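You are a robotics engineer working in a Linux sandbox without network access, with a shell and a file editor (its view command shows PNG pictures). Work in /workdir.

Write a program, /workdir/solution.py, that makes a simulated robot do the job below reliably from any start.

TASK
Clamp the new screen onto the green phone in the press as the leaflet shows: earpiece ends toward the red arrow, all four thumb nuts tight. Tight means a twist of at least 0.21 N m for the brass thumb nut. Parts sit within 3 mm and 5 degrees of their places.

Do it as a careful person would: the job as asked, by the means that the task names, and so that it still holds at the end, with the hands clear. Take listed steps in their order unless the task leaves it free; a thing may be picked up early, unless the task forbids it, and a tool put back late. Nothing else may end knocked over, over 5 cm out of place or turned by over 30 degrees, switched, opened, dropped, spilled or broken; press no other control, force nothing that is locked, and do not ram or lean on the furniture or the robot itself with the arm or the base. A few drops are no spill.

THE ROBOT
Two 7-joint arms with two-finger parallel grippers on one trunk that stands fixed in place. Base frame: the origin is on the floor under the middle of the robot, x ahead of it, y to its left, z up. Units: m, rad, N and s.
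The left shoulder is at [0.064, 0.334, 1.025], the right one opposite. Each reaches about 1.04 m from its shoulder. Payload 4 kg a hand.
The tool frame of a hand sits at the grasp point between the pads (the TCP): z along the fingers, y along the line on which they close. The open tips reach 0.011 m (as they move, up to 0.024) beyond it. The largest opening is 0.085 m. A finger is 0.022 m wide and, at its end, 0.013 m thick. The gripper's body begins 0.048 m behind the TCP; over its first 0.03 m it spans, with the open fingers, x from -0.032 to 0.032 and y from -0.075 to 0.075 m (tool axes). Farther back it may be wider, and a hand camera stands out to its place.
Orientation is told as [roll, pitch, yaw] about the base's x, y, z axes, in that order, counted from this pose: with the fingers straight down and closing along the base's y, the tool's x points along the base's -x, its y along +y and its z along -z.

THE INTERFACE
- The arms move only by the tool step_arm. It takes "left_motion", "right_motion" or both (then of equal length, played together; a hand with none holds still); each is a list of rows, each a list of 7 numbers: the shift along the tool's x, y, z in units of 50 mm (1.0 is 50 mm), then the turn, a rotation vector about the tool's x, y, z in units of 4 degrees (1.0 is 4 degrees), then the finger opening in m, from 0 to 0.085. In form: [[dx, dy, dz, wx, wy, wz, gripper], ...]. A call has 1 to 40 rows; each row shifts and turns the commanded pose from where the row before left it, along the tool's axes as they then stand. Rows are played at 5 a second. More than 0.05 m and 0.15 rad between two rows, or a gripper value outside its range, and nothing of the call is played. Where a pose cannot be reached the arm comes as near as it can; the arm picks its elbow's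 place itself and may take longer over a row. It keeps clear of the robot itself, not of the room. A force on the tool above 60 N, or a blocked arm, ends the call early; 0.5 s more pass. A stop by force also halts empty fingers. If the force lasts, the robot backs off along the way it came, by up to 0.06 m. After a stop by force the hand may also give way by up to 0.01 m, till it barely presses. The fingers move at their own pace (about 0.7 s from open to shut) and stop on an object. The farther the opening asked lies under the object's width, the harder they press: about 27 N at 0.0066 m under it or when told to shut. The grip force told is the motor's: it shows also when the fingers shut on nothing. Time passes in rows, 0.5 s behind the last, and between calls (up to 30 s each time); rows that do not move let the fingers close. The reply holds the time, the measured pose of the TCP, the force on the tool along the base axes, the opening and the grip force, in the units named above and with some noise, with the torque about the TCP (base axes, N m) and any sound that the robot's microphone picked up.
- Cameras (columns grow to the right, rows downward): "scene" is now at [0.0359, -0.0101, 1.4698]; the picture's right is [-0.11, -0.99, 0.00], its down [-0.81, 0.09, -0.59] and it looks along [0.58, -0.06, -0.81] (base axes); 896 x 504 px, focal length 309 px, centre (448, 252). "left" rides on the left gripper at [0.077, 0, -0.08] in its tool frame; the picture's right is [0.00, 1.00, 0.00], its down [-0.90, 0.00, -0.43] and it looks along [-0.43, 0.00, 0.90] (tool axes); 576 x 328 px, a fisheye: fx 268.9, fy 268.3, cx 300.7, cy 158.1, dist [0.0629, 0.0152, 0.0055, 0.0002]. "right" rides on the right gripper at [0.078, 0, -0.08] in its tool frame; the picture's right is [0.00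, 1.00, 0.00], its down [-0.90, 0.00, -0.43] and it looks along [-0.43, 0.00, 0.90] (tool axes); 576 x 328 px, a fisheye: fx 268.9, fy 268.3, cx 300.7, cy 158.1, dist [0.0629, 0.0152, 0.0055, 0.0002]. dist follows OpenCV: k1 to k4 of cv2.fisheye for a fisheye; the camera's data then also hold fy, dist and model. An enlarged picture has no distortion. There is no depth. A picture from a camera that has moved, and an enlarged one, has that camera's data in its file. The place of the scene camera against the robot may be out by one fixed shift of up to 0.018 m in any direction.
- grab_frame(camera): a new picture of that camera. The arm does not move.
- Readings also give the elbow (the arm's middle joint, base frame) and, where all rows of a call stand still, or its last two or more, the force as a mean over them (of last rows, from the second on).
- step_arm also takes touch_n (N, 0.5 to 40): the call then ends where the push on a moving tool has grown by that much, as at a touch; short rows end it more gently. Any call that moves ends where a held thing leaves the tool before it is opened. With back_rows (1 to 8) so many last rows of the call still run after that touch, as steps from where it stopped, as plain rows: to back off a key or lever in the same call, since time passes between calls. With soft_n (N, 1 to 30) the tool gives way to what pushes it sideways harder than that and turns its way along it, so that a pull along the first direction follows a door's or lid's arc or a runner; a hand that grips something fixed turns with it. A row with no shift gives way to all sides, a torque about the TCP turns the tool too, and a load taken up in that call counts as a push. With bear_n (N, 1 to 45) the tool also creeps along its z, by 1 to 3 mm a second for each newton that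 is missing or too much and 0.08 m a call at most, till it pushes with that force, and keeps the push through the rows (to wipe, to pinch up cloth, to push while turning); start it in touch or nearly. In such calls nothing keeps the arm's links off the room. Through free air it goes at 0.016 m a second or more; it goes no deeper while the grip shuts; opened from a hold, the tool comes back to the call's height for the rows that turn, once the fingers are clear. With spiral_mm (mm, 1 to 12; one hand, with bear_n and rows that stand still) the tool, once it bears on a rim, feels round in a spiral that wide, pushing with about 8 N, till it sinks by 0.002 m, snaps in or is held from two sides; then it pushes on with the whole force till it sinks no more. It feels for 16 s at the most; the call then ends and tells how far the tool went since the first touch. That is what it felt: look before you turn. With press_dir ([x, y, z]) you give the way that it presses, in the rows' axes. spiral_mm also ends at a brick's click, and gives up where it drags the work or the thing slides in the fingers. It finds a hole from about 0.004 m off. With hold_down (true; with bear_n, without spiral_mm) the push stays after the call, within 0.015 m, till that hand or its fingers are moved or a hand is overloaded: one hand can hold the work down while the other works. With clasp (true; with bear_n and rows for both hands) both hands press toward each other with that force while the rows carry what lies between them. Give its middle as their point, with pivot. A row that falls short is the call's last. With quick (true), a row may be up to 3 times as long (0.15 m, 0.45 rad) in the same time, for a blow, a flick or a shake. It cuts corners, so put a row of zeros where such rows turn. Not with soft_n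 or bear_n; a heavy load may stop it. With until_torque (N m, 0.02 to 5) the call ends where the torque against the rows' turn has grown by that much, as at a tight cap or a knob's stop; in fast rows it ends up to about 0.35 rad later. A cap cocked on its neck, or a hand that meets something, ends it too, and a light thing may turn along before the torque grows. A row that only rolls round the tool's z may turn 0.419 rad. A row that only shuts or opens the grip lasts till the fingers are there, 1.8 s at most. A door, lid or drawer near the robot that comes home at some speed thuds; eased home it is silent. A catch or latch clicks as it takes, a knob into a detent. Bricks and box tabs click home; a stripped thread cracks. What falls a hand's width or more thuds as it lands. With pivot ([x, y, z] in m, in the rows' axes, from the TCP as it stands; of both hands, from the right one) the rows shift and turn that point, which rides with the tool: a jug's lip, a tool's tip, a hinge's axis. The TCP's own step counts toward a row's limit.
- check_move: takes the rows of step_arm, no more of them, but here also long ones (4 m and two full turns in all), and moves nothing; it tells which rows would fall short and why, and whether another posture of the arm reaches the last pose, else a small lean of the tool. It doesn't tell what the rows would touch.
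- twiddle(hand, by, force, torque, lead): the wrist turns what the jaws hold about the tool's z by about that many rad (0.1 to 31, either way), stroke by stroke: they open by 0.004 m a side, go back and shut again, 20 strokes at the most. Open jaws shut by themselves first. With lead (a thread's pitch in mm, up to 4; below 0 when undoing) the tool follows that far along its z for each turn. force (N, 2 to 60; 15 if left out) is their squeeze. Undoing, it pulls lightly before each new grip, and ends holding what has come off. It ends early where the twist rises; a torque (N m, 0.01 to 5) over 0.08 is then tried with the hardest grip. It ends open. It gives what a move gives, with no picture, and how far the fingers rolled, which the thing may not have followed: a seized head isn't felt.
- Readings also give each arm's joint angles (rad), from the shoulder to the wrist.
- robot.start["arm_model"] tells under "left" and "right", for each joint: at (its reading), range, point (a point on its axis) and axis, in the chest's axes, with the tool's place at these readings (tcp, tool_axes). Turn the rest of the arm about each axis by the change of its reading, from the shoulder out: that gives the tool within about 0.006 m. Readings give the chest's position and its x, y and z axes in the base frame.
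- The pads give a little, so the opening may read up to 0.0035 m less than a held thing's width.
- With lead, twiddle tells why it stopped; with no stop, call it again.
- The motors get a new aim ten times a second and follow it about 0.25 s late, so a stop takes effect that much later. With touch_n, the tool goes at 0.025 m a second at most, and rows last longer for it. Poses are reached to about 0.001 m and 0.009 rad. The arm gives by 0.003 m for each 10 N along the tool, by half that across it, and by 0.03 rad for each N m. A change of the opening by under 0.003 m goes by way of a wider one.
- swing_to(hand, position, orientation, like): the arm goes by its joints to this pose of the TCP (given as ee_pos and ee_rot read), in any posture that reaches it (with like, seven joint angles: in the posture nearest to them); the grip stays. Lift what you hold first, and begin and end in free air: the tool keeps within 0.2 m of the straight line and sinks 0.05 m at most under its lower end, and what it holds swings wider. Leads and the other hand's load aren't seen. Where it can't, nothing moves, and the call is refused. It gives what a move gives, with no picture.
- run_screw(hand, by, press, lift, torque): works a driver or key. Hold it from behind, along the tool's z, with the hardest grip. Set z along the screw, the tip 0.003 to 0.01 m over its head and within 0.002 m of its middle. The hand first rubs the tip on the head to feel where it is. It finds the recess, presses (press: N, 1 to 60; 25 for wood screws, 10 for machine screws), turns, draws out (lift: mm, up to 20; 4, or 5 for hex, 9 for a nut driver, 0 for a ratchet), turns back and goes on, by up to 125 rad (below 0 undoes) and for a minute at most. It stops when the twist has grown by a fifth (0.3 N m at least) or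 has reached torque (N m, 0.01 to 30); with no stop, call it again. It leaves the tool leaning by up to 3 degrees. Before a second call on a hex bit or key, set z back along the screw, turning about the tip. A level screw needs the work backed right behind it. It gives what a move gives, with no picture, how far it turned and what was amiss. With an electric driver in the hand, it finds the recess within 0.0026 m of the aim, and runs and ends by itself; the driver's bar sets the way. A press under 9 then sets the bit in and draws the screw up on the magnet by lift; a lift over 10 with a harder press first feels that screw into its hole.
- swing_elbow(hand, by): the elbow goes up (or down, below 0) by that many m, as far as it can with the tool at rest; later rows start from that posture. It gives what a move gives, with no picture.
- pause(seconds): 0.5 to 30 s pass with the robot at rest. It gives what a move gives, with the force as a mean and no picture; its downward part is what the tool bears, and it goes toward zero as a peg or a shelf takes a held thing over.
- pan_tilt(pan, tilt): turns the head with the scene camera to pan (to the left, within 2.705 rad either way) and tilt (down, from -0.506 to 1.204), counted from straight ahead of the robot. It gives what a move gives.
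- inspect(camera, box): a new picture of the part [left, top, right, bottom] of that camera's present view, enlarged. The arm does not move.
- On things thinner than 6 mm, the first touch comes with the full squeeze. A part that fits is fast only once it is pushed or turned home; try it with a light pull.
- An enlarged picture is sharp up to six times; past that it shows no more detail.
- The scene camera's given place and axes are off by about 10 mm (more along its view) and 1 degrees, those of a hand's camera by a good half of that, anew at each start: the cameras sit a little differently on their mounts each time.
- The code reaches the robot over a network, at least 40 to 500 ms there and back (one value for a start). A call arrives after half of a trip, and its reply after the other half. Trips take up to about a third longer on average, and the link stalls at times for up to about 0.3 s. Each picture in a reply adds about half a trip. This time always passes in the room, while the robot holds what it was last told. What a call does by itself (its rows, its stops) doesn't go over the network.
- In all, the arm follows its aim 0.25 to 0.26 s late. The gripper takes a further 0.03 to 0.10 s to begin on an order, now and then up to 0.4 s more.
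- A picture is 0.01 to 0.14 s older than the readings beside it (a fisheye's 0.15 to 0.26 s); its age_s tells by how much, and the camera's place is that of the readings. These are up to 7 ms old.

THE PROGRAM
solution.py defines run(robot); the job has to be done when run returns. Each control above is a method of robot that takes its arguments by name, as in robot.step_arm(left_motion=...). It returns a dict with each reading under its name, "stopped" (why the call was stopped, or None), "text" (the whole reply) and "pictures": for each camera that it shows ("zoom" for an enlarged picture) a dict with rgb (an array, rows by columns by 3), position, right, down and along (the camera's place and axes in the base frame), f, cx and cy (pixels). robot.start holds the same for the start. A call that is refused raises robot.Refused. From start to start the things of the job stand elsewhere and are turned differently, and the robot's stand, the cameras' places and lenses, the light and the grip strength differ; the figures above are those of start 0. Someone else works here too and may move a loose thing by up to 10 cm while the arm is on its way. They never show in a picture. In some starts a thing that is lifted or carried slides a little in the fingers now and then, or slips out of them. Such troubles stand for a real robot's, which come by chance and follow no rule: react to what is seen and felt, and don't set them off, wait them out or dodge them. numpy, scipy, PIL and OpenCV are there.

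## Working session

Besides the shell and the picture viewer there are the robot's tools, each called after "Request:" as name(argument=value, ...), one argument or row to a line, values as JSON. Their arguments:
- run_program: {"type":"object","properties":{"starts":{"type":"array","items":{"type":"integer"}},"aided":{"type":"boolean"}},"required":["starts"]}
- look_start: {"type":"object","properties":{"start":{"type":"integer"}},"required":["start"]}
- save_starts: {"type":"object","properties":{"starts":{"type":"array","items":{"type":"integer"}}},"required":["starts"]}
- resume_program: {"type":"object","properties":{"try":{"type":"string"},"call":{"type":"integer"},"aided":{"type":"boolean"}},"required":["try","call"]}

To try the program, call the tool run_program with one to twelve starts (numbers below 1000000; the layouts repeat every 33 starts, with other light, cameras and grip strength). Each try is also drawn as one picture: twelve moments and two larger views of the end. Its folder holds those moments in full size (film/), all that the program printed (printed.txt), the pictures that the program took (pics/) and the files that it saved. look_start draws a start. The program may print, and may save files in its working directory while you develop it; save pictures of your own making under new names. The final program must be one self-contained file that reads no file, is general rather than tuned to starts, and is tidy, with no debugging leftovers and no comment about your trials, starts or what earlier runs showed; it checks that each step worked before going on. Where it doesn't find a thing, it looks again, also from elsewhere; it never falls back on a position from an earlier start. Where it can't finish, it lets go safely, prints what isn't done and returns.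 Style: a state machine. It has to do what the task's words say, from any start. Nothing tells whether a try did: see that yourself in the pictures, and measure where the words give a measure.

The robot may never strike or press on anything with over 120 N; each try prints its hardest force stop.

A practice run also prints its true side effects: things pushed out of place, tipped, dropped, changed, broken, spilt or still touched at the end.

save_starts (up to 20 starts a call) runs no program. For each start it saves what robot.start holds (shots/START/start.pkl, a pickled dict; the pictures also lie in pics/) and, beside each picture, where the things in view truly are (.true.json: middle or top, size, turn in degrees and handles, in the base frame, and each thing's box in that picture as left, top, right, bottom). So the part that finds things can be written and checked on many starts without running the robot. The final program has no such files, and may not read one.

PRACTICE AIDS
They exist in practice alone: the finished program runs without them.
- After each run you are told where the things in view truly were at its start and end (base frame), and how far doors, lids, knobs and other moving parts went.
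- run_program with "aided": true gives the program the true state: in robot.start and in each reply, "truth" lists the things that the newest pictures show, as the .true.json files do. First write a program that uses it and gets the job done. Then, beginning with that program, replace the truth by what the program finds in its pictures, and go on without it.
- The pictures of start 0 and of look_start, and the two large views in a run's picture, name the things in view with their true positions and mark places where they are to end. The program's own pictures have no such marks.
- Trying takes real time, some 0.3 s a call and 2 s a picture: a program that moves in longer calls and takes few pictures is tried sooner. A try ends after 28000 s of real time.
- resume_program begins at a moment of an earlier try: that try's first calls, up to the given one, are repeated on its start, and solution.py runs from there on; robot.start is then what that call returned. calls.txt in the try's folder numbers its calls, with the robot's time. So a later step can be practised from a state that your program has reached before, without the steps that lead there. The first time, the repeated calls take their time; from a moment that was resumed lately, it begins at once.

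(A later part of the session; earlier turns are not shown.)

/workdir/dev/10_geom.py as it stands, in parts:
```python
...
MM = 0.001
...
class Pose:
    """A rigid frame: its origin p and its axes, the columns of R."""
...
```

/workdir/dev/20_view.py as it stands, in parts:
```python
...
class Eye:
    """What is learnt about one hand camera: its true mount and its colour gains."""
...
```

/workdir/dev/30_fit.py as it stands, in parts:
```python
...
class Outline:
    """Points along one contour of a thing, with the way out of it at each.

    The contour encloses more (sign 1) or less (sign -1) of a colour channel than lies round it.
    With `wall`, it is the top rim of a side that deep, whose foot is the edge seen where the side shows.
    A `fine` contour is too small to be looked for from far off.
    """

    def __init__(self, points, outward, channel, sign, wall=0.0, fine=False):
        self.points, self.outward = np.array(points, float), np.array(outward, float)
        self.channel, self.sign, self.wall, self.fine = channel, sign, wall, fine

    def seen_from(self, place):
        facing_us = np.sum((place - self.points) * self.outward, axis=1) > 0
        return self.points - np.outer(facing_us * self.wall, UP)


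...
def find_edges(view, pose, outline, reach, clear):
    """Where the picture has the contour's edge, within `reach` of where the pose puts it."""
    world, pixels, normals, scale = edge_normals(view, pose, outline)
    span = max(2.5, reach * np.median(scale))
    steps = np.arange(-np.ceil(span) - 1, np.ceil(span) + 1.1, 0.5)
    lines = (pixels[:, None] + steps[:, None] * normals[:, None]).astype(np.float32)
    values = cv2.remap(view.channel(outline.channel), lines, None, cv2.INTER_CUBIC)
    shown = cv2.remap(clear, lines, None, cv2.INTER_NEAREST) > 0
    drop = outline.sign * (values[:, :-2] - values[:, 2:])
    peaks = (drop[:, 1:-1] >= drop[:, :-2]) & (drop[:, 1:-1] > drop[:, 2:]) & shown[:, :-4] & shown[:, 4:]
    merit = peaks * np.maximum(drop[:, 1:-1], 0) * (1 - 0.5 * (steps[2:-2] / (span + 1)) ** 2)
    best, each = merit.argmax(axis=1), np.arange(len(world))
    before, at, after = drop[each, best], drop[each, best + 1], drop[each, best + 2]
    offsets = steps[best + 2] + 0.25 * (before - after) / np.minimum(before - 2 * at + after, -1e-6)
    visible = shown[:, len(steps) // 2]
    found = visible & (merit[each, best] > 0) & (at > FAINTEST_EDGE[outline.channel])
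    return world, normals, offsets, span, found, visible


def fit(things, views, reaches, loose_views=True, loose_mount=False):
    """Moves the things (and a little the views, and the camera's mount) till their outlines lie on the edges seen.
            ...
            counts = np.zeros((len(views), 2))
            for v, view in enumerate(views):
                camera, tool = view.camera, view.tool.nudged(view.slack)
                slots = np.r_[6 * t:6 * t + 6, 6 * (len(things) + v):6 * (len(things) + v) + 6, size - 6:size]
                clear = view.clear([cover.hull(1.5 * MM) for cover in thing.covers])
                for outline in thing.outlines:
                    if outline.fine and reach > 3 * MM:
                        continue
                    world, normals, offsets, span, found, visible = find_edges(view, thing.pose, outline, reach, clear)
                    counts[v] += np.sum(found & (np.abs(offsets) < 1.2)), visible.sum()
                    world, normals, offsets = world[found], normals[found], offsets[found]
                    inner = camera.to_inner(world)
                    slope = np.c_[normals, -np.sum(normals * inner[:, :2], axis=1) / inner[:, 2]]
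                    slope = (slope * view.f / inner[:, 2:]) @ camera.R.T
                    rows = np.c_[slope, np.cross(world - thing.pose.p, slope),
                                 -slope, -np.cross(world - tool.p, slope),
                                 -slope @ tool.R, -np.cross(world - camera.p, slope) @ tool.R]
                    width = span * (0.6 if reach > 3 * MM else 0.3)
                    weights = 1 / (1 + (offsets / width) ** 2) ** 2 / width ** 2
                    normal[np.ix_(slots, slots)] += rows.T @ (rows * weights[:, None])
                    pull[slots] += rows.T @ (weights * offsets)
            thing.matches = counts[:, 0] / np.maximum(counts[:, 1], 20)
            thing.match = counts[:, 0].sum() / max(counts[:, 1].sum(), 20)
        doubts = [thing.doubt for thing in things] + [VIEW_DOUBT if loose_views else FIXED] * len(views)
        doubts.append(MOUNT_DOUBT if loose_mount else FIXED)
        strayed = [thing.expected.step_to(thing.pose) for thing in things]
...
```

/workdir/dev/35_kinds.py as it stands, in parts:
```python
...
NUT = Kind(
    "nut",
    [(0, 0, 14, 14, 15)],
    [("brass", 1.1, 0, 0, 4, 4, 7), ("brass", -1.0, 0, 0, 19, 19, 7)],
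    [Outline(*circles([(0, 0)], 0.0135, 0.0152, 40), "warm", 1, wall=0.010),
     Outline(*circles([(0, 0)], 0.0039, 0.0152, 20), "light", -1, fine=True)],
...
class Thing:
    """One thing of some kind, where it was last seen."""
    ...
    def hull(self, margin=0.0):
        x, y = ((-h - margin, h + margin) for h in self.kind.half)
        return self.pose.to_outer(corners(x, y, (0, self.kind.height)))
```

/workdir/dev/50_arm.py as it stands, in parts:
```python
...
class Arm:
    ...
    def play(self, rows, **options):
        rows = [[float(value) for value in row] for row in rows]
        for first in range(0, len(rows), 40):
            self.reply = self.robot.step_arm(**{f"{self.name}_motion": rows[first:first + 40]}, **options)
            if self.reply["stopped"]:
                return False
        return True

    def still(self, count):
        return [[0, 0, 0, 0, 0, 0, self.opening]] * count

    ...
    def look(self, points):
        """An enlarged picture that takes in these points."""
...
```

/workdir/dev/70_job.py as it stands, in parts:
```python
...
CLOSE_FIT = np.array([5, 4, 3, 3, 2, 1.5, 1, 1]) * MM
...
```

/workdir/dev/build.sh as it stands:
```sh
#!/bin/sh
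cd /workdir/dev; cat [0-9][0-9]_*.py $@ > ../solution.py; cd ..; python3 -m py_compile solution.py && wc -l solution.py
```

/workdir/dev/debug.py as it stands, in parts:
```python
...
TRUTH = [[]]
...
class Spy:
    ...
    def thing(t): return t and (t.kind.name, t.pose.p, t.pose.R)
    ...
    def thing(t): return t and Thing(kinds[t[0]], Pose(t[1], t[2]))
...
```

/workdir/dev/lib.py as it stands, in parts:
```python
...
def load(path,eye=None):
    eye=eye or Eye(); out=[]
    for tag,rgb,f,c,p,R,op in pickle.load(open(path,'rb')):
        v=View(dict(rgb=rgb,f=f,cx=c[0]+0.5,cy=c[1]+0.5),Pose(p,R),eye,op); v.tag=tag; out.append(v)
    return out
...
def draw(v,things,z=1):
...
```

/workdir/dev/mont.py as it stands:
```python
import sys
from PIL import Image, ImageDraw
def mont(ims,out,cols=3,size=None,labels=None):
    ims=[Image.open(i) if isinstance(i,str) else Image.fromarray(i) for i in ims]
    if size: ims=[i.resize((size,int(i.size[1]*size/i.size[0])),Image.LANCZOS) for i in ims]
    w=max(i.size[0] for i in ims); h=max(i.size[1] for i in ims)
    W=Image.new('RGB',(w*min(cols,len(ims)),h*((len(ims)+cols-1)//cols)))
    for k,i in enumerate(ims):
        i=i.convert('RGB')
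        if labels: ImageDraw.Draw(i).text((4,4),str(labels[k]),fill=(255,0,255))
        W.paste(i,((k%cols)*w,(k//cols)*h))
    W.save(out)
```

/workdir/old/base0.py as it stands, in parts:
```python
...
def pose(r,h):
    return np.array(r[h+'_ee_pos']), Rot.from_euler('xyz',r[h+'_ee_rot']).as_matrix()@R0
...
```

```bash
cd /workdir/dev; cat 55_plan.py 70_job.py
```

```text
# ---------------------------------------------------------------- choosing grasps and ways

CRUISE = 0.068          # finger tips and loads travel this high over the bench, above the studs
GIVE = 0.6 * MM         # finger tips may be aimed this far into what a part lies on
FULL_STRETCH = 0.988


def finger_points(opening):
    """Points on the outside of the two fingers' ends, in the tool frame, for one or many openings."""
    side = np.vstack([corners(np.linspace(-11, 11, 5), (0, 4, 8), [0])]
                     + [corners(np.linspace(-half, half, 5), [thick], [-back])
                        for back, half, thick in ((8, 11, 13), (20, 12, 15), (31, 14, 17))]) * MM
    opening = np.asarray(opening)[..., None]
    side = side + np.stack([0 * opening, opening / 2, tip_reach(opening)], axis=-1)
    return np.concatenate([side, side * (1, -1, 1)], axis=-2)


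def hand_points():
    """Points on the knuckles, the gripper's body, the camera and the wrist, in the tool frame."""
    knuckles = corners((-16, 0, 16), (-62, -45, 45, 62), [-24])
    body = corners((-26, -9, 9, 26), np.linspace(-68, 68, 8), [-46])
    camera = corners((45, 62, 79, 96), (-20, 0, 20), (-62, -105))
    wrist = [circles([(0, 0)], radius, z, 12)[0] for radius, z in ((36, -90), (44, -150), (46, -230), (50, -330))]
    return np.vstack([knuckles, body, camera, *wrist]) * MM


HAND = hand_points()


def carried(p, R, points):
    """Points given in many frames at once, in the base frame."""
    return p[:, None] + points @ R.transpose(0, 2, 1)


def over(pose, lowest, height):
    """The pose lifted straight up till a point now at `lowest` is at `height`."""
    return pose.shifted(max(height - lowest, 0.02) * UP)


class Grasp:
    """A way to take a part to a goal: the arm, its tool in the part's frame and the opening to come down with."""

    def __init__(self, arm, tool, opening, goal, cost):
        self.arm, self.tool, self.opening, self.goal, self.cost = arm, tool, opening, goal, cost

    def at(self, pose):
        return pose @ self.tool

    def hover(self, pose, level):
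        tool = self.at(pose)
        return over(tool, tool.to_outer(finger_points(self.opening))[:, 2].min(), level + CRUISE)


def ways_to_hold(part, relief):
    """All tool poses in the part's frame in which the fingers get enough of it, with their openings and costs."""
    kind, hold = part.kind, part.kind.hold
    slab = hold.offset > 0
    options = np.array(np.meshgrid(
        (0, 180) if kind.alike else np.arange(0, 360, 15),
        (0, -10, 10, -18, 18) if slab else [0],
        (0, -6, 6, -12, 12, -18, 18, -25, 25, -32, 32),
        (0, -1.5, 1.5, -3, 3, -5, 5) if slab else (0, -6, 6, -12, 12),
        np.unique(np.linspace(-hold.offset, hold.offset, 7)),
        (2 * MM, 3.5 * MM) if slab else (3 * MM, 6 * MM))).reshape(6, -1)
    yaw, skew, pitch, roll, offset, gap = options
    R = Rotation.from_euler("ZYX", np.c_[yaw + skew, pitch, roll], degrees=True).as_matrix() @ DOWNWARD
    first_touch = hold.width / np.cos(np.radians(skew)) + 0.022 * np.tan(np.radians(np.abs(skew)))
    opening = first_touch + 2 * gap
    p = -tip_reach(hold.width) * R[:, :, 2]
    p[:, 0] += offset
    p[:, 2] += hold.tips + 0.011 * np.abs(R[:, 2, 0]) - hold.width / 2 * np.abs(R[:, 2, 1])

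    world_R = part.pose.R @ R
    fingers = np.concatenate([finger_points(opening), finger_points(np.full_like(opening, hold.width))], axis=1)
    lift = np.maximum(relief.depth(carried(part.pose.to_outer(p), world_R, fingers)) - GIVE, 0)
    p[:, 2] += lift
    bite = hold.top - hold.tips - lift - tip_reach(hold.width) + tip_reach(first_touch)
    free = relief.depth(carried(part.pose.to_outer(p), world_R, HAND), roomy=True) < -4 * MM

    fussy = 4 if kind is SCREEN else 1
    cost = (6 * (1 - bite / (hold.top - hold.tips)) ** 2 + 0.5 * fussy * (pitch / 15) ** 2 + 0.4 * (roll / (2 + 4 * (not slab))) ** 2
            + fussy * (skew / 10) ** 2 + 0.5 * (offset / 0.02) ** 2 + 0.5 * (gap == gap.min()))
    good = free & (bite >= hold.least)
    return p[good], R[good], opening[good], cost[good]


def plan_grasp(arms, part, goals, bench, without=()):
    """The best grasp that takes the part to one of the goals, given as (pose, extra cost); or None."""
    relief = Relief(bench, without=[part, *without])
    if relief.depth(part.footprint(part.kind.blocks[0, 4], margin=-3 * MM) + 1.5 * MM * UP) > 0:
        return None
    p, R, opening, cost = ways_to_hold(part, relief)
    fingers, choices = finger_points(opening), []

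    def unease(arm, pose):
        world_p, world_R = pose.to_outer(p) + 0.05 * UP, pose.R @ R
        stretch = arm.chain.stretch(world_p, world_R)
        return np.where(stretch < FULL_STRETCH, ramp(stretch, 0.96, 1.0) + 0.1 * (1 - world_R[:, 0, 0]), np.inf)

    for goal, extra in goals:
        world_p, world_R = goal.to_outer(p), goal.R @ R
        fits = ((relief.depth(carried(world_p, world_R, fingers)) < 4 * MM)
                & (relief.depth(carried(world_p, world_R, HAND), roomy=True) < -4 * MM))
        if part.kind is NUT and extra == 0:
            fits &= R[:, 2, 2] < -0.9999
        for arm in arms:
            other_hand = (arm.name == "left") * (1 if extra or part.kind in (PAD, PHONE) else 6)
            total = np.where(fits, cost + extra + other_hand + unease(arm, part.pose) + unease(arm, goal), np.inf)
            choices += [Grasp(arm, Pose(p[i], R[i]), opening[i], goal, total[i])
                        for i in np.argsort(total)[:12] if np.isfinite(total[i])]
    for grasp in sorted(choices, key=lambda grasp: grasp.cost):
        if all(grasp.arm.chain.posture([grasp.hover(pose, bench.level), grasp.at(pose)], bench.wall) is not None
               for pose in (part.pose, grasp.goal)):
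            return grasp
    return None


def spare_places(part, bench):
    """A few level places near the press where the part may be put down and easily taken again."""
    relief, press = Relief(bench, without=[part]), bench.press.pose
    half_x, half_y = part.kind.half
    places = []
    for yaw, room in ((0, (half_x + 0.01, half_y + 0.018)), (90, (half_y + 0.018, half_x + 0.01))):
        places += [Pose(p, turn("z", yaw)) for p in relief.flat_spots(*room) if p[2] < bench.level + 5 * MM]
    if bench.rack and part.kind.hold.offset:
        slots = [bench.rack.pose @ Pose([x, y, RACK.height]) for x, y in four(0.074, 0.046)]
        places += [slot for slot in slots if relief.depth(Thing(part.kind, slot).footprint(margin=0.012, spacing=0.005)) < MM]
    chosen = []
    for place in sorted(places, key=lambda place: np.linalg.norm(place.p - press.p + (0.05, 0, 0))):
        if len(chosen) < 4 and all(np.linalg.norm(place.p - other.p) > 0.05 for other in chosen + [part.pose]):
            chosen.append(place)
    return [(Pose(place.p, place.R @ turn("z", yaw)), 3 + 4 * np.linalg.norm(place.p - press.p))
            for place in chosen for yaw in (0, 180)]


def way_is_clear(arm, postures, load, relief, wall):
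    """Whether the hand, its load and the elbow clear everything while the joints turn from posture to posture."""
    fine = np.vstack([finger_points(arm.opening), load])
    for first, last in zip(postures, postures[1:]):
        depths = []
        for share in np.linspace(0, 1, 25):
            tool, joints, _ = arm.chain.forward(first + share * (last - first))
            depths.append(max(relief.depth(tool.to_outer(np.vstack([HAND, fine])), roomy=True),
                              wall + ELBOW_ROOM - 0.03 - joints[3, 1]))
        if max(depths) > max(-0.012, min(depths[0], 0.0), min(depths[-1], 0.0)):
            return False
    return True

# ---------------------------------------------------------------- the job

BENCH_GUESS = 0.74      # only for aiming the first picture; the true height is felt
TOUCH = 4.0             # N
RISE = {PAD: 5 * MM, PHONE: 7.8 * MM, SCREEN: 3.2 * MM, PLATE: PLATE_THICKNESS}     # from a part's seat to the next
CLOSE_FIT = np.array([5, 4, 3, 3, 2, 1.5, 1, 1]) * MM


class Setback(Exception):
    """A step did not work out."""


def require(condition, complaint):
    if not condition:
        raise Setback(complaint)


class Job:
    """The state machine. Each state is a method that does one step, checks it, and returns the next state."""

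    def __init__(self, robot):
        self.robot = robot
        self.right, self.left = Arm(robot, "right"), Arm(robot, "left")
        self.arm = self.right
        self.bench = None
        self.part = self.grasp = self.in_hand = None
        self.setbacks = 0

    def run(self):
        state = self.get_ready
        while state:
            try:
                state = state()
            except (Setback, self.robot.Refused) as setback:
                print(f"{state.__name__}: {setback}")
                self.setbacks += 1
                state = self.recover if self.setbacks < 4 else None

    # ------------------------------------------------------------ moving and looking

    def travel(self, goal, then=()):
        """Takes the working hand through the air to the goal, by the first way that is clear."""
        arm, bench = self.arm, self.bench
        load = self.in_hand.to_outer(Thing(self.part.kind, Pose()).footprint()) if self.in_hand else np.zeros((0, 3))
        relief = Relief(bench, without=[self.part] if self.in_hand else [])
        middle = bench.press.pose.p + (-0.04, 0.28 * (arm is self.left), 0.17)
        high = [pose.shifted(0.05 * UP) for pose in (arm.aim, goal)]
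        hubs = [Pose(middle, facing(pose.yaw + 180)) for pose in (arm.aim, goal)]
        for stops in ([], high, hubs[:1], hubs[1:], hubs, [high[0], *hubs, high[1]]):
            postures = [arm.chain.posture([stop], bench.wall) for stop in stops]
            postures.append(arm.chain.posture([goal, *then], bench.wall))
            if all(q is not None for q in postures) and way_is_clear(arm, [arm.joints, *postures], load, relief, bench.wall):
                for stop, posture in zip([*stops, goal], postures):
                    require(arm.swing(stop, posture), f"stopped on the way: {arm.reply['stopped']}")
                return
        raise Setback("no clear way")

    def park(self, arm):
        return Pose([0.34, 0.36 if arm is self.left else -0.28, 1.08], facing(180))

    def switch_to(self, arm):
        if arm is not self.arm:
            self.travel(self.park(self.arm))
            self.arm = arm

    def overview(self, x, y):
        R = facing(180, 12)
        goal = Pose(np.array([x, y, BENCH_GUESS + 0.43]) - R @ LENS.p, R)
        if self.bench and self.bench.rack:
            self.travel(goal)
        else:
            require(self.arm.swing(goal), "cannot get over the bench")
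        return self.arm.enlarge([105, 0, 495, 170])

    def overviews(self):
        self.switch_to(self.right)
        self.arm.grip(0.004)
        x, y, _ = self.bench.press.pose.p
        return [self.overview(x - 0.03, y + side) for side in (0.26, 0.06, -0.14)]

    def press_views(self, stances):
        views, centre = [], self.bench.press.pose.to_outer([0, 0, PRESS_FLOOR])
        for yaw, pitch, roll in stances:
            require(self.arm.swing(viewpoint(centre, 0.23, facing(yaw, pitch, roll), -0.12)), "cannot look at the press")
            views.append(self.arm.look(self.bench.press.hull(5 * MM)))
        return views

    def seat(self):
        """Where the next part of the leaflet belongs."""
        press, stack = self.bench.press, self.bench.stack
        kind = LEAFLET_ORDER[len(stack)]
        if kind is SCREEN:
            return stack[-1].pose @ Pose(RISE[PHONE] * UP)
        if kind is NUT:
            return press.pose @ Pose([*STUDS[sum(part.kind is NUT for part in stack)], STUD_TOP])
        return press.pose @ Pose((PRESS_FLOOR + sum(RISE[part.kind] for part in stack)) * UP)

    # ------------------------------------------------------------ the states

    def get_ready(self):
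        require(self.left.swing(self.park(self.left)), "cannot put the left arm aside")
        self.right.grip(0.004)
        view = self.overview(0.50, -0.20)
        balance(view, BENCH_GUESS)
        _, pose = likely_places(PRESS, colour_classes([view], BENCH_GUESS), BENCH_GUESS, 1)[0]
        press = max((press_in(view, Pose(pose.p, pose.R @ turn("z", yaw))) for yaw in (0, 180)), key=lambda p: p.match)
        require(press.match > 0.55, "the press is not in sight")
        press.expect(Pose(press.pose.p, turn("z", press.pose.yaw)), lift=0.02)
        self.bench = Bench(press)
        return self.measure_up

    def measure_up(self):
        bench, press = self.bench, self.bench.press
        wide = self.overviews()
        close = self.press_views([(340, 12, 0), (260, 5, 12), (100, 5, 12), (180, 20, 0)])
        require(calibrate(press, close), "the pictures of the press disagree")
        fit([press], close + wide, CLOSE_FIT[2:], loose_mount=True)
        bench.survey(wide)

        spots = Relief(bench).flat_spots(0.025, 0.025)
        spot = spots[np.linalg.norm(spots - press.pose.p, axis=1).argmin()]
        tool = Pose(spot + (tip_reach(self.arm.width) + 0.004) * UP, facing(180))
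        self.travel(tool.shifted(0.05 * UP))
        felt = []
        for _ in range(3):
            self.arm.move(tool.shifted(0.003 * UP), touch_n=TOUCH)
            require(not self.arm.move(tool.shifted(-0.012 * UP), pace=0.002, touch_n=3), "nothing under the fingers")
            felt.append(self.arm.measured.p[2] - tip_reach(self.arm.width))
        self.arm.move(tool.shifted(CRUISE * UP))
        require(abs(np.mean(felt) - spot[2]) < 0.006, "the bench is not where it looked to be")
        press.expect(press.pose.shifted((np.mean(felt) - spot[2]) * UP), lift=0.0001)
        fit([press], close + wide, CLOSE_FIT[2:], loose_mount=True)
        press.pin()
        self.arm.eye.known = True
        bench.rack = None
        bench.survey(wide)
        return self.choose

    def survey(self):
        views = self.overviews()
        fit([self.bench.press], views, CLOSE_FIT[4:])
        self.bench.survey(views)
        return self.choose

    def choose(self):
        bench = self.bench
        if len(bench.stack) == len(LEAFLET_ORDER):
            return None
        kind, seat = LEAFLET_ORDER[len(bench.stack)], self.seat()
        parts = sorted((part for part in bench.loose if part.kind is kind), key=lambda part: np.linalg.norm(part.pose.p - seat.p))
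        require(parts, f"the {kind.name} is not in sight")
        self.part = parts[0]
        self.goals = [(Pose(seat.p, seat.R @ turn("z", yaw)), 0) for yaw in np.arange(0, 360, kind.alike or 90)]
        self.goals += spare_places(self.part, bench)
        self.grasp = plan_grasp([self.right, self.left], self.part, self.goals, bench)
        require(self.grasp, f"no way to take the {kind.name}")
        return self.approach

    def approach(self):
        part, bench = self.part, self.bench
        self.switch_to(self.grasp.arm)
        self.arm.grip(self.grasp.opening)
        self.travel(self.grasp.hover(part.pose, bench.level), then=[self.grasp.at(part.pose)])
        view = self.arm.look(part.hull(8 * MM))
        part.expect(part.pose, shift=0.005)
        fit([part], [view], CLOSE_FIT, loose_views=False)
        require(part.match > 0.6, f"the {part.kind.name} is no longer where it was")
        planned = self.grasp
        self.grasp = plan_grasp([self.arm], part, [goal for goal in self.goals if goal[0] is planned.goal], bench)
        require(self.grasp, f"no way to take the {part.kind.name}")
        hover = self.grasp.hover(part.pose, bench.level)
        if np.linalg.norm(spin_between(hover.R, self.arm.aim.R)) > 0.6:
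            return self.approach
        return self.take

    def take(self):
        arm, part = self.arm, self.part
        tool = self.grasp.at(part.pose)
        arm.opening = self.grasp.opening
        require(arm.move(self.grasp.hover(part.pose, self.bench.level), rest=0), "stopped over the part")
        arm.move(tool.shifted(0.014 * part.pose.R[:, 2]), tool, pace=0.005, touch_n=TOUCH)
        require((arm.aim.p - tool.p) @ part.pose.R[:, 2] < 1.5 * MM, f"the fingers met something by the {part.kind.name}")
        arm.grip(part.kind.hold.width - 0.009)
        require(abs(arm.width + 0.001 - part.kind.hold.width) < 0.004, f"the {part.kind.name} is not in the fingers")
        self.in_hand = self.grasp.tool.inverse()
        lowest = (arm.aim @ self.in_hand).to_outer(Thing(part.kind, Pose()).hull())[:, 2].min()
        require(arm.move(arm.aim.shifted(0.01 * UP), over(arm.aim, lowest, self.bench.level + CRUISE), pace=0.012),
                f"the {part.kind.name} slipped")
        return self.carry

    def look_at_load(self):
        """Sees how the part sits in the fingers, and where the hand truly is over the press."""
        part, press = self.part, self.bench.press
        part.expect(self.arm.aim @ self.in_hand, shift=0.005, lift=0.003, lean=0.05)
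        view = self.arm.look(np.vstack([part.hull(6 * MM), press.hull()]))
        fit([part], [view], CLOSE_FIT, loose_views=False)
        require(part.match > 0.5, f"the {part.kind.name} has shifted in the fingers")
        press.covers = [part] if part.kind is not PLATE else []
        fit([part, press], [view], CLOSE_FIT[5:])
        press.covers = []
        tool = view.tool.nudged(view.slack)
        self.in_hand = tool.inverse() @ part.pose
        return tool

    def carry(self):
        arm, part, goal = self.arm, self.part, self.grasp.goal
        self.travel(goal.shifted((self.bench.level + CRUISE - goal.p[2]) * UP) @ self.in_hand.inverse(),
                    then=[goal @ self.in_hand.inverse()])
        return self.line_up

    def line_up(self):
        arm, part, goal = self.arm, self.part, self.grasp.goal
        rim = Relief(self.bench, without=[part]).under(Thing(part.kind, goal).footprint(margin=0.004, spacing=0.002)).max()
        poised = goal.shifted((rim + 0.003 - goal.p[2]) * UP)
        for _ in range(4):
            tool = self.look_at_load()
            off = part.pose.step_to(poised)
            self.drift = tool.step_to(arm.aim)
            if np.linalg.norm(off[:2]) < 0.4 * MM and abs(off[2]) < 1.5 * MM and np.linalg.norm(off[3:]) < 0.008:
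                break
            wanted = (poised @ self.in_hand.inverse()).nudged(self.drift)
            require(arm.move(wanted.shifted(max(-off[2], 0) * UP), wanted, pace=0.005, touch_n=TOUCH), "met something over the press")
        return self.put_down

    def put_down(self):
        arm, part, goal = self.arm, self.part, self.grasp.goal
        down = (goal @ self.in_hand.inverse()).nudged(self.drift)
        arm.move(down.shifted((arm.aim.p[2] - down.p[2]) * UP), down.shifted(-0.002 * UP), pace=0.003, touch_n=3)
        self.short = arm.aim.p[2] - down.p[2]
        if part.kind is NUT and goal.p[2] > self.bench.level + 0.03:
            return self.screw_on
        arm.grip(part.kind.hold.width + 0.007)
        self.in_hand = None
        part.pose = goal
        arm.move(self.grasp.hover(goal, self.bench.level), pace=0.012)
        return self.check

    def check(self):
        part, press, goal = self.part, self.bench.press, self.grasp.goal
        part.expect(goal, shift=0.005)
        view = self.arm.look(np.vstack([part.hull(6 * MM), press.hull()]))
        fit([part], [view], CLOSE_FIT, loose_views=False)
        press.covers = [part] if part.kind is not PLATE else []
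        fit([part, press], [view], CLOSE_FIT[5:])
        press.covers = []
        self.off = goal.step_to(part.pose)
        if np.linalg.norm(goal.p - self.seat().p) < 0.002:
            self.bench.loose.remove(part)
            self.bench.stack.append(part)
            part.pose = Pose([*part.pose.p[:2], goal.p[2]], turn("z", part.pose.yaw))
        return self.choose

    def screw_on(self):
        return None

    def recover(self):
        return None


def run(robot):
    Job(robot).run()
```

```bash
cd /workdir/dev; cat debug.py resume.py lib.py; ls ../runs/009_start14 ../runs/009_start14/pics | head -80; cat ../runs/009_start14/calls.txt | tail -12
```

```text
# ---------------------------------------------------------------- debugging layer
import pickle, sys, time, base64, zlib
np.set_printoptions(precision=2, suppress=True, linewidth=200)
VIEWS, JOB, CALLS = [], [None], [0]
NAMES = {PAD: 'pad', PHONE: 'green phone', SCREEN: 'new screen', PLATE: 'plate', NUT: 'nut'}
DEG = np.array([1e3] * 3 + [57.3] * 3)
TRUTH = [[]]
def note(*a): print('   ', *a, flush=True)
class Spy:
    def __init__(s, robot): s.robot, s.start, s.Refused = robot, robot.start, robot.Refused; s.t = 0
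    def __getattr__(s, name):
        f = getattr(s.robot, name)
        def call(**k):
            CALLS[0] += 1
            r = f(**k)
            if r.get('truth'): TRUTH[0] = r['truth']
            s.t = r.get('time_s', s.t)
            if r.get('stopped') and 'touch' not in str(r['stopped']): note('STOP', name, r['stopped'])
            for line in r.get('text', '').splitlines():
                if 'sound' in line.lower() or 'heard' in line.lower(): note('SOUND', line[:200])
            return r
        return call
def describe(g):
    if g is None: return 'NONE'
    y, p, r = Rotation.from_matrix(g.tool.R @ DOWNWARD).as_euler('ZYX', degrees=True)
    tip = g.tool.to_outer([0, 0, tip_reach(g.opening - 0.007)]) * 1e3
    return '%s c%.1f y%.0f p%.0f r%.1f x%.0f z%.1f o%.0f goal %s' % (g.arm.name[0], g.cost, y, p, r, tip[0], tip[2], g.opening * 1e3, g.goal.p * 1e3)
def versus(part):
    things = TRUTH[0]['things'] if isinstance(TRUTH[0], dict) else TRUTH[0]
    c = part.pose.to_outer([0, 0, part.kind.height / 2])
    same = [t for t in things if NAMES[part.kind] in t['name']]
    s = 'm%.2f %s tilt %.1f' % (part.match, c * 1e3, part.pose.tilt)
    if same:
        t = min(same, key=lambda u: np.linalg.norm(c - u['centre']))
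        s += ' | true %s tilt %s yaw %s' % (np.array(t['centre']) * 1e3, t['tilt'], t['yaw'])
    return s
def save_views():
    pickle.dump(VIEWS, open('views.pkl', 'wb'))
def snapshot(job):
    def thing(t): return t and (t.kind.name, t.pose.p, t.pose.R)
    b = job.bench
    return dict(press=thing(b.press), rack=thing(b.rack), loose=[thing(t) for t in b.loose], stack=[thing(t) for t in b.stack], wall=b.wall,
                clutter=zlib.compress(b.clutter.astype(np.float16).tobytes()), arm=job.arm.name,
                eyes={a.name: (a.eye.mount.p, a.eye.mount.R, a.eye.gain, a.eye.known) for a in (job.left, job.right)},
                arms={a.name: (a.aim.p, a.aim.R, a.opening) for a in (job.left, job.right)})
def restore(job, s):
    kinds = {k.name: k for k in (PRESS, RACK, PAD, PHONE, SCREEN, PLATE, NUT)}
    def thing(t): return t and Thing(kinds[t[0]], Pose(t[1], t[2]))
    b = job.bench = Bench(thing(s['press'])); b.press.pin(); b.rack = thing(s['rack']); b.wall = s['wall']
    b.loose, b.stack = [thing(t) for t in s['loose']], [thing(t) for t in s['stack']]
    b.clutter = np.frombuffer(zlib.decompress(s['clutter']), np.float16).reshape(FINE.shape).astype(float)
    for a in (job.left, job.right):
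        e = s['eyes'][a.name]; a.eye.mount, a.eye.gain, a.eye.known = Pose(e[0], e[1]), e[2], e[3]
        p, R, a.opening = s['arms'][a.name]; a.aim = Pose(p, R)
    job.arm = getattr(job, s['arm'])
SNAPS = {}
def watch(name, after):
    plain = getattr(Job, name)
    def state(self, *a, **k):
        if name == 'choose':
            SNAPS[CALLS[0]] = snapshot(self); pickle.dump(SNAPS, open('snaps.pkl', 'wb'))
        try: return plain(self, *a, **k)
        finally:
            try: print('[%d %.0fs] %s' % (CALLS[0], self.robot.t, name), after(self), flush=True)
            except Exception as e: print('[%d] %s (%r)' % (CALLS[0], name, e))
    state.__name__ = name
    setattr(Job, name, state)
_enlarge = Arm.enlarge
def enlarge(self, box):
    v = _enlarge(self, box); j = JOB[0]
    VIEWS.append(('%d %s' % (CALLS[0], j.part.kind.name if j.part else ''), v.rgb, v.f, v.centre, v.tool.p, v.tool.R, v.opening))
    return v
Arm.enlarge = enlarge
watch('measure_up', lambda j: '%s yaw %.2f mount %s loose %s' % (j.bench.press.pose.p * 1e3, j.bench.press.pose.yaw, LENS.step_to(j.right.eye.mount) * DEG, [t.kind.name for t in j.bench.loose]))
watch('survey', lambda j: [t.kind.name for t in j.bench.loose])
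watch('choose', lambda j: j.part.kind.name + ' ' + describe(j.grasp))
watch('approach', lambda j: versus(j.part) + ' ' + describe(j.grasp))
watch('take', lambda j: 'width %.1f force %.0f' % (j.arm.width * 1e3, j.arm.reading('finger_force')))
watch('look_at_load', lambda j: 'm%.2f/%.2f off %s slip %s' % (j.part.match, j.bench.press.match, j.grasp.goal.step_to(j.part.pose) * DEG, j.grasp.tool.step_to(j.in_hand.inverse()) * DEG))
watch('put_down', lambda j: 'short %.1f' % (j.short * 1e3))
watch('check', lambda j: 'off %s ' % (j.off * DEG) + versus(j.part))
def make_job(robot):
    resumed = 'RESUME' in globals()
    if resumed:
        start, snap, CALLS[0] = pickle.loads(zlib.decompress(base64.b64decode(RESUME)))
        robot.start = {**start, **{k: v for k, v in robot.start.items() if k != 'pictures'}}
    else:
        s = {k: v for k, v in robot.start.items() if k != 'truth'}
        s['pictures'] = {n: {**p, 'rgb': np.zeros((*p['rgb'].shape[:2], 0))} for n, p in s['pictures'].items()}
        pickle.dump(s, open('start.pkl', 'wb'))
    job = JOB[0] = Job(Spy(robot))
    if resumed:
        restore(job, snap)
        def get_ready(): return job.choose
        job.get_ready = get_ready
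    return job
def run(robot):
    job = make_job(robot)
    try:
        if 'experiment' in globals(): experiment(job)
        else: job.run()
    finally: save_views()
"""usage: resume.py RUNDIR CALL  -> writes dev/_resume.py"""
import sys,pickle,zlib,base64
d,c=sys.argv[1],int(sys.argv[2])
snaps=pickle.load(open(d+'/snaps.pkl','rb')); print(list(snaps))
import os
start=pickle.load(open(d+'/start.pkl' if os.path.exists(d+'/start.pkl') else sys.argv[3]+'/start.pkl','rb'))
open('/workdir/dev/_resume.py','w').write('\nRESUME=%r\n'%base64.b64encode(zlib.compress(pickle.dumps((start,snaps[c],c)))))
import pickle,glob,os,json,sys
for _f in sorted(glob.glob(os.path.dirname(os.path.abspath(__file__))+'/[0-9][0-9]_*.py')): exec(compile(open(_f).read(),_f,'exec'))
from mont import mont
np.set_printoptions(precision=2,suppress=True,linewidth=170)
def load(path,eye=None):
    eye=eye or Eye(); out=[]
    for tag,rgb,f,c,p,R,op in pickle.load(open(path,'rb')):
        v=View(dict(rgb=rgb,f=f,cx=c[0]+0.5,cy=c[1]+0.5),Pose(p,R),eye,op); v.tag=tag; out.append(v)
    return out
def masked(v):
    im=v.rgb.copy(); cs,_=cv2.findContours(1-v.clear(),cv2.RETR_EXTERNAL,cv2.CHAIN_APPROX_SIMPLE); cv2.drawContours(im,cs,-1,(255,0,255),1); return im
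def draw(v,things,z=1):
    im=cv2.resize(v.rgb,None,fx=z,fy=z,interpolation=cv2.INTER_CUBIC)
    for t in things:
        for o in t.outlines:
            w,px,n,s=edge_normals(v,t.pose,o)
            for p in px:
                if np.abs(p).max()<3000: cv2.circle(im,tuple(((p+0.5)*z*16-8).astype(int)),12,(255,0,255),-1,cv2.LINE_AA,4)
    return im
../runs/009_start14:
calls.txt
film
film.png
pics
printed.txt
snaps.pkl
solution.py
start.pkl
views.pkl

../runs/009_start14/pics:
000_left.json
000_left.png
000_right.json
000_right.png
000_scene.json
000_scene.png
006_zoom.json
006_zoom.png
010_zoom.json
010_zoom.png
012_zoom.json
012_zoom.png
015_zoom.json
015_zoom.png
018_zoom.json
018_zoom.png
021_zoom.json
021_zoom.png
024_zoom.json
024_zoom.png
026_zoom.json
026_zoom.png
041_zoom.json
041_zoom.png
049_zoom.json
049_zoom.png
051_zoom.json
051_zoom.png
053_zoom.json
053_zoom.png
056_zoom.json
056_zoom.png
062_zoom.json
062_zoom.png
065_zoom.json
065_zoom.png
073_zoom.json
073_zoom.png
075_zoom.json
075_zoom.png
077_zoom.json
077_zoom.png
080_zoom.json
080_zoom.png
086_zoom.json
086_zoom.png
090_zoom.json
090_zoom.png
097_zoom.json
097_zoom.png
099_zoom.json
099_zoom.png
103_zoom.json
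103_zoom.png
107_zoom.json
107_zoom.png
114_zoom.json
114_zoom.png
116_zoom.json
116_zoom.png
119_zoom.json
119_zoom.png
121_zoom.json
121_zoom.png
126_zoom.json
126_zoom.png
130_zoom.json
130_zoom.png
111 239.2 s inspect
112 241.3 s step_arm
113 241.5 s inspect
114 243.0 s step_arm
115 243.2 s inspect
116 246.3 s step_arm
117 247.4 s step_arm
118 248.9 s step_arm
119 249.1 s inspect
120 251.2 s step_arm
121 259.4 s swing_to
122 259.6 s inspect
```

View /workdir/runs/009_start14/film.png

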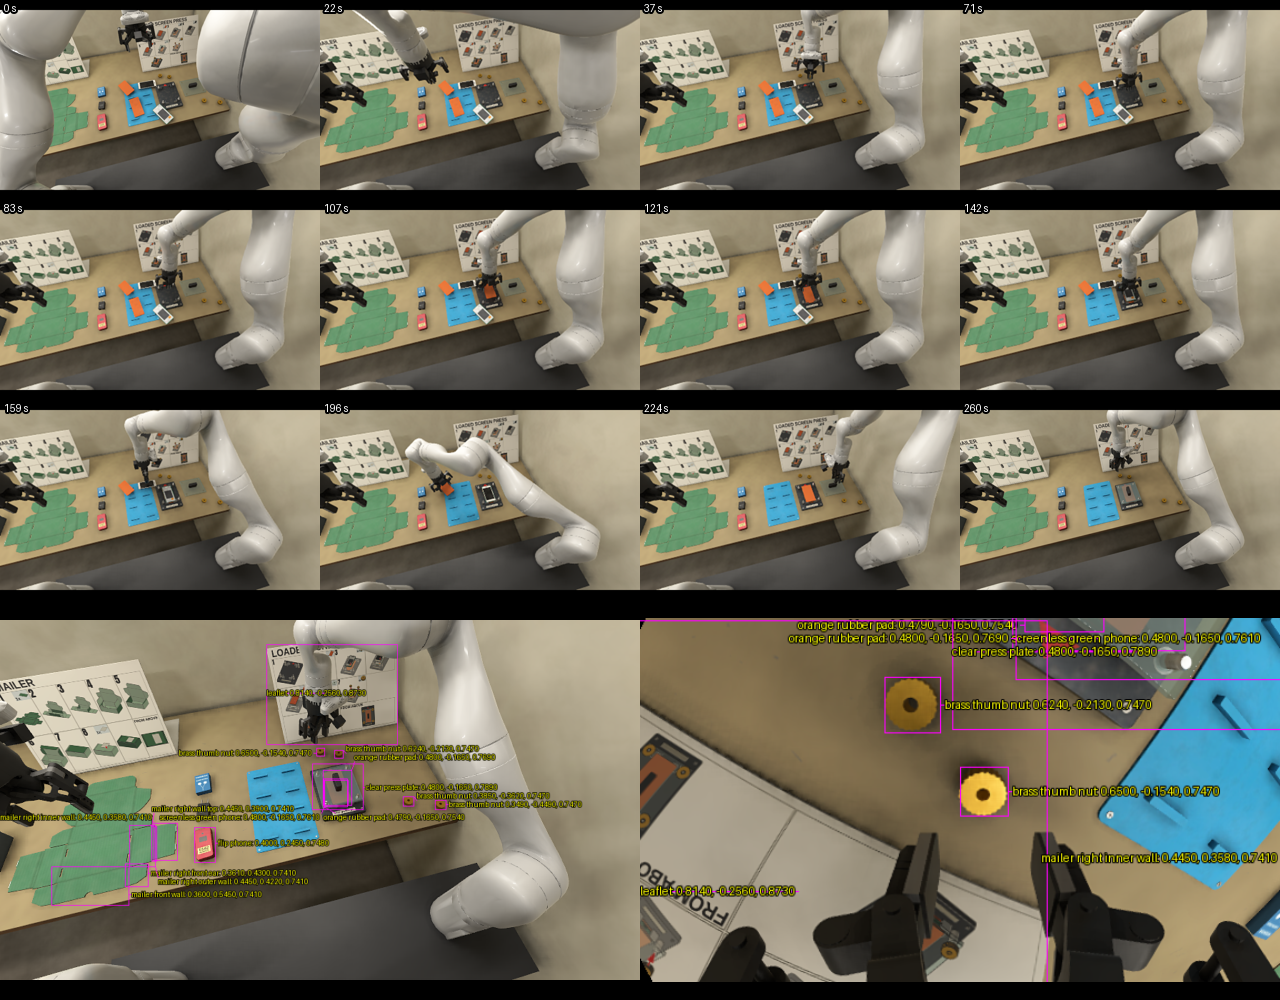

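```bash
cd /workdir/dev; cat mont.py; cat > t_nut.py <<'E'
from lib import *
import sys
run='../runs/009_start14'
snaps=pickle.load(open(run+'/snaps.pkl','rb')); s=snaps[119]
eye=Eye(); e=s['eyes']['right']; eye.mount,eye.gain=Pose(e[0],e[1]),e[2]
vs=load(run+'/views.pkl',eye)
print([v.tag for v in vs])
v=vs[-1]
t=Thing(NUT,Pose([0.650,-0.154,0.7397]))
fit([t],[v],CLOSE_FIT,loose_views=False); print(t.pose.p*1e3,t.match,v.rgb.shape,v.f)
a=draw(v,[t]); b=vs[-2].rgb
cv2.imwrite('/tmp/a.png',mont([v.rgb,a,b],3)[...,::-1] if False else np.hstack([v.rgb,a])[...,::-1])
cv2.imwrite('/tmp/b.png',b[...,::-1])
E
python3 t_nut.py
```

```text
import sys
from PIL import Image, ImageDraw
def mont(ims,out,cols=3,size=None,labels=None):
    ims=[Image.open(i) if isinstance(i,str) else Image.fromarray(i) for i in ims]
    if size: ims=[i.resize((size,int(i.size[1]*size/i.size[0])),Image.LANCZOS) for i in ims]
    w=max(i.size[0] for i in ims); h=max(i.size[1] for i in ims)
    W=Image.new('RGB',(w*min(cols,len(ims)),h*((len(ims)+cols-1)//cols)))
    for k,i in enumerate(ims):
        i=i.convert('RGB')
        if labels: ImageDraw.Draw(i).text((4,4),str(labels[k]),fill=(255,0,255))
        W.paste(i,((k%cols)*w,(k//cols)*h))
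    W.save(out)
['4 ', '7 ', '9 ', '11 ', '13 ', '15 ', '17 ', '19 ', '30 pad', '36 pad', '38 pad', '40 pad', '42 pad', '47 pad', '50 phone', '56 phone', '58 phone', '60 phone', '62 phone', '67 phone', '70 screen', '76 screen', '78 screen', '82 screen', '85 pad', '91 pad', '93 pad', '95 pad', '97 pad', '102 pad', '105 plate', '111 plate', '113 plate', '115 plate', '119 plate', '122 nut']
[ 650.08 -153.89  740.6 ] 0.5333333333333333 (576, 576, 3) 1634.0
```

View /tmp/a.png

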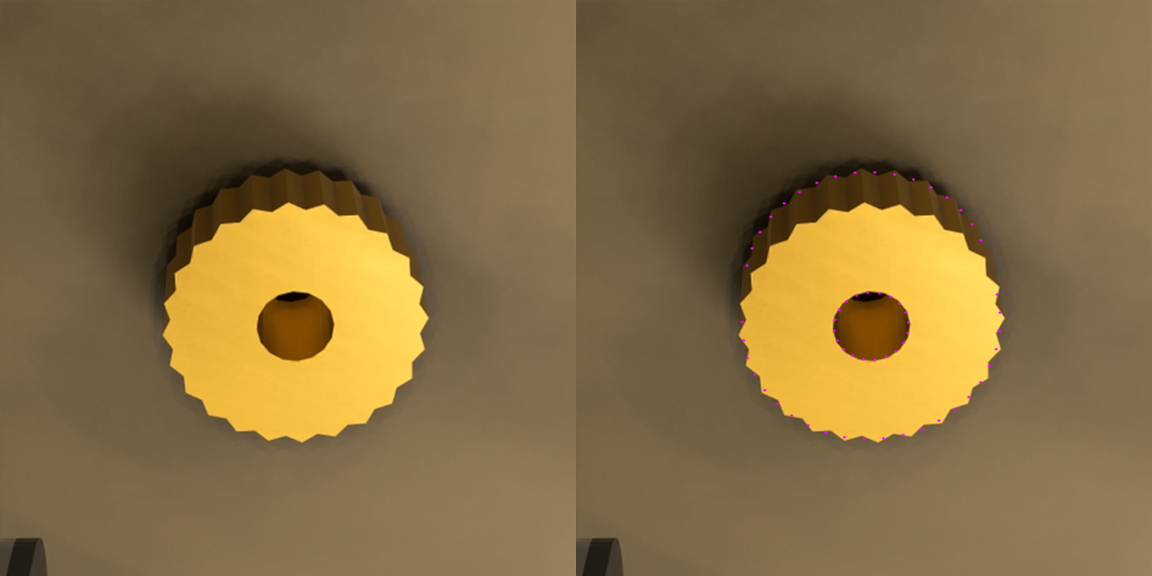

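View /tmp/b.png

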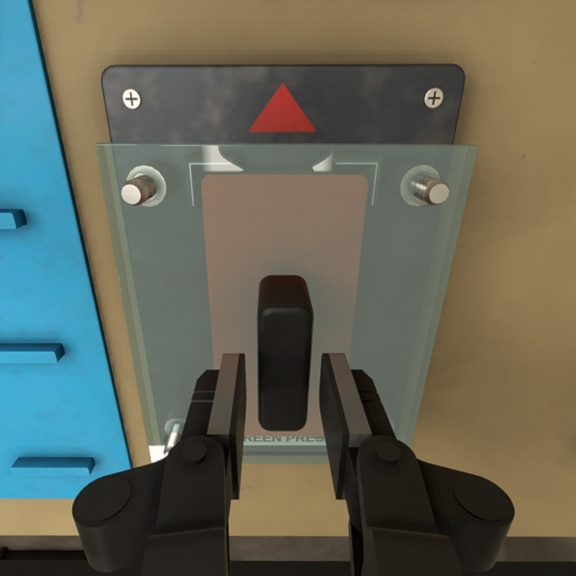

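```bash
cd /workdir/dev; python3 - <<'E'
import re
s=open('30_fit.py').read()
s=s.replace('''    A `fine` contour is too small to be looked for from far off.
''','''    A `fine` contour is too small to be looked for from far off; a `rough` one strays that far from its line.
''')
s=s.replace("wall=0.0, fine=False):","wall=0.0, fine=False, rough=0.0):")
s=s.replace("self.channel, self.sign, self.wall, self.fine = channel, sign, wall, fine","self.channel, self.sign, self.wall, self.fine, self.rough = channel, sign, wall, fine, rough")
s=s.replace("""    span = max(2.5, reach * np.median(scale))
""","""    span = max(2.5, reach * np.median(scale))
    blur = 1.2 + outline.rough * np.median(scale)
""")
s=s.replace("    return world, normals, offsets, span, found, visible\n","    return world, normals, offsets, span, blur, found, visible\n")
s=s.replace("world, normals, offsets, span, found, visible = find_edges(view, thing.pose, outline, reach, clear)","world, normals, offsets, span, blur, found, visible = find_edges(view, thing.pose, outline, reach, clear)")
s=s.replace("(np.abs(offsets) < 1.2)","(np.abs(offsets) < blur)")
s=s.replace("width = span * (0.6 if reach > 3 * MM else 0.3)","width = span * (0.6 if reach > 3 * MM else 0.3) + blur - 1.2")
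open('30_fit.py','w').write(s)
s=open('35_kinds.py').read()
s=s.replace('"warm", 1, wall=0.010),','"warm", 1, wall=0.010, rough=0.0005),')
open('35_kinds.py','w').write(s)
s=open('debug.py').read()
s=s.replace("if r.get('stopped') and 'touch' not in str(r['stopped'])","if r.get('stopped') and 'as was asked' not in str(r['stopped'])")
open('debug.py','w').write(s)
E
python3 t_nut.py
cat > x_nut.py <<'E'
def short(r):
    return ' / '.join(l for l in r['text'].splitlines() if not l.startswith(('left_','chest','head')) and 'joint' not in l and 'elbow' not in l)
def nut_truth(job):
    things = TRUTH[0]['things'] if isinstance(TRUTH[0], dict) else TRUTH[0]
    t=min([t for t in things if 'nut' in t['name']], key=lambda t: np.linalg.norm(np.array(t['centre'])-job.grasp.goal.p))
    return t
def experiment(job):
    state=job.get_ready
    while state.__name__!='screw_on': state=state()
    arm=job.arm; R=job.robot
    print('after put_down', short(arm.reply))
    arm.look(job.bench.press.hull()); print(nut_truth(job))
    arm.play(arm.still(6), bear_n=6); print('bear', short(arm.reply))
    arm.look(job.bench.press.hull()); print(nut_truth(job))
    for k in range(3):
        arm.reply=R.twiddle(hand='right', by=3.14, lead=1.25, torque=0.3); print('twiddle', short(arm.reply))
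        arm.aim=arm.measured
        arm.look(job.bench.press.hull()); print(nut_truth(job))
E
python3 resume.py ../runs/009_start14 119; ./build.sh debug.py _resume.py x_nut.py
```

```text
['4 ', '7 ', '9 ', '11 ', '13 ', '15 ', '17 ', '19 ', '30 pad', '36 pad', '38 pad', '40 pad', '42 pad', '47 pad', '50 phone', '56 phone', '58 phone', '60 phone', '62 phone', '67 phone', '70 screen', '76 screen', '78 screen', '82 screen', '85 pad', '91 pad', '93 pad', '95 pad', '97 pad', '102 pad', '105 plate', '111 plate', '113 plate', '115 plate', '119 plate', '122 nut']
[ 650.05 -153.87  740.67] 0.95 (576, 576, 3) 1634.0
[27, 47, 67, 82, 102, 119]
1404 solution.py
```

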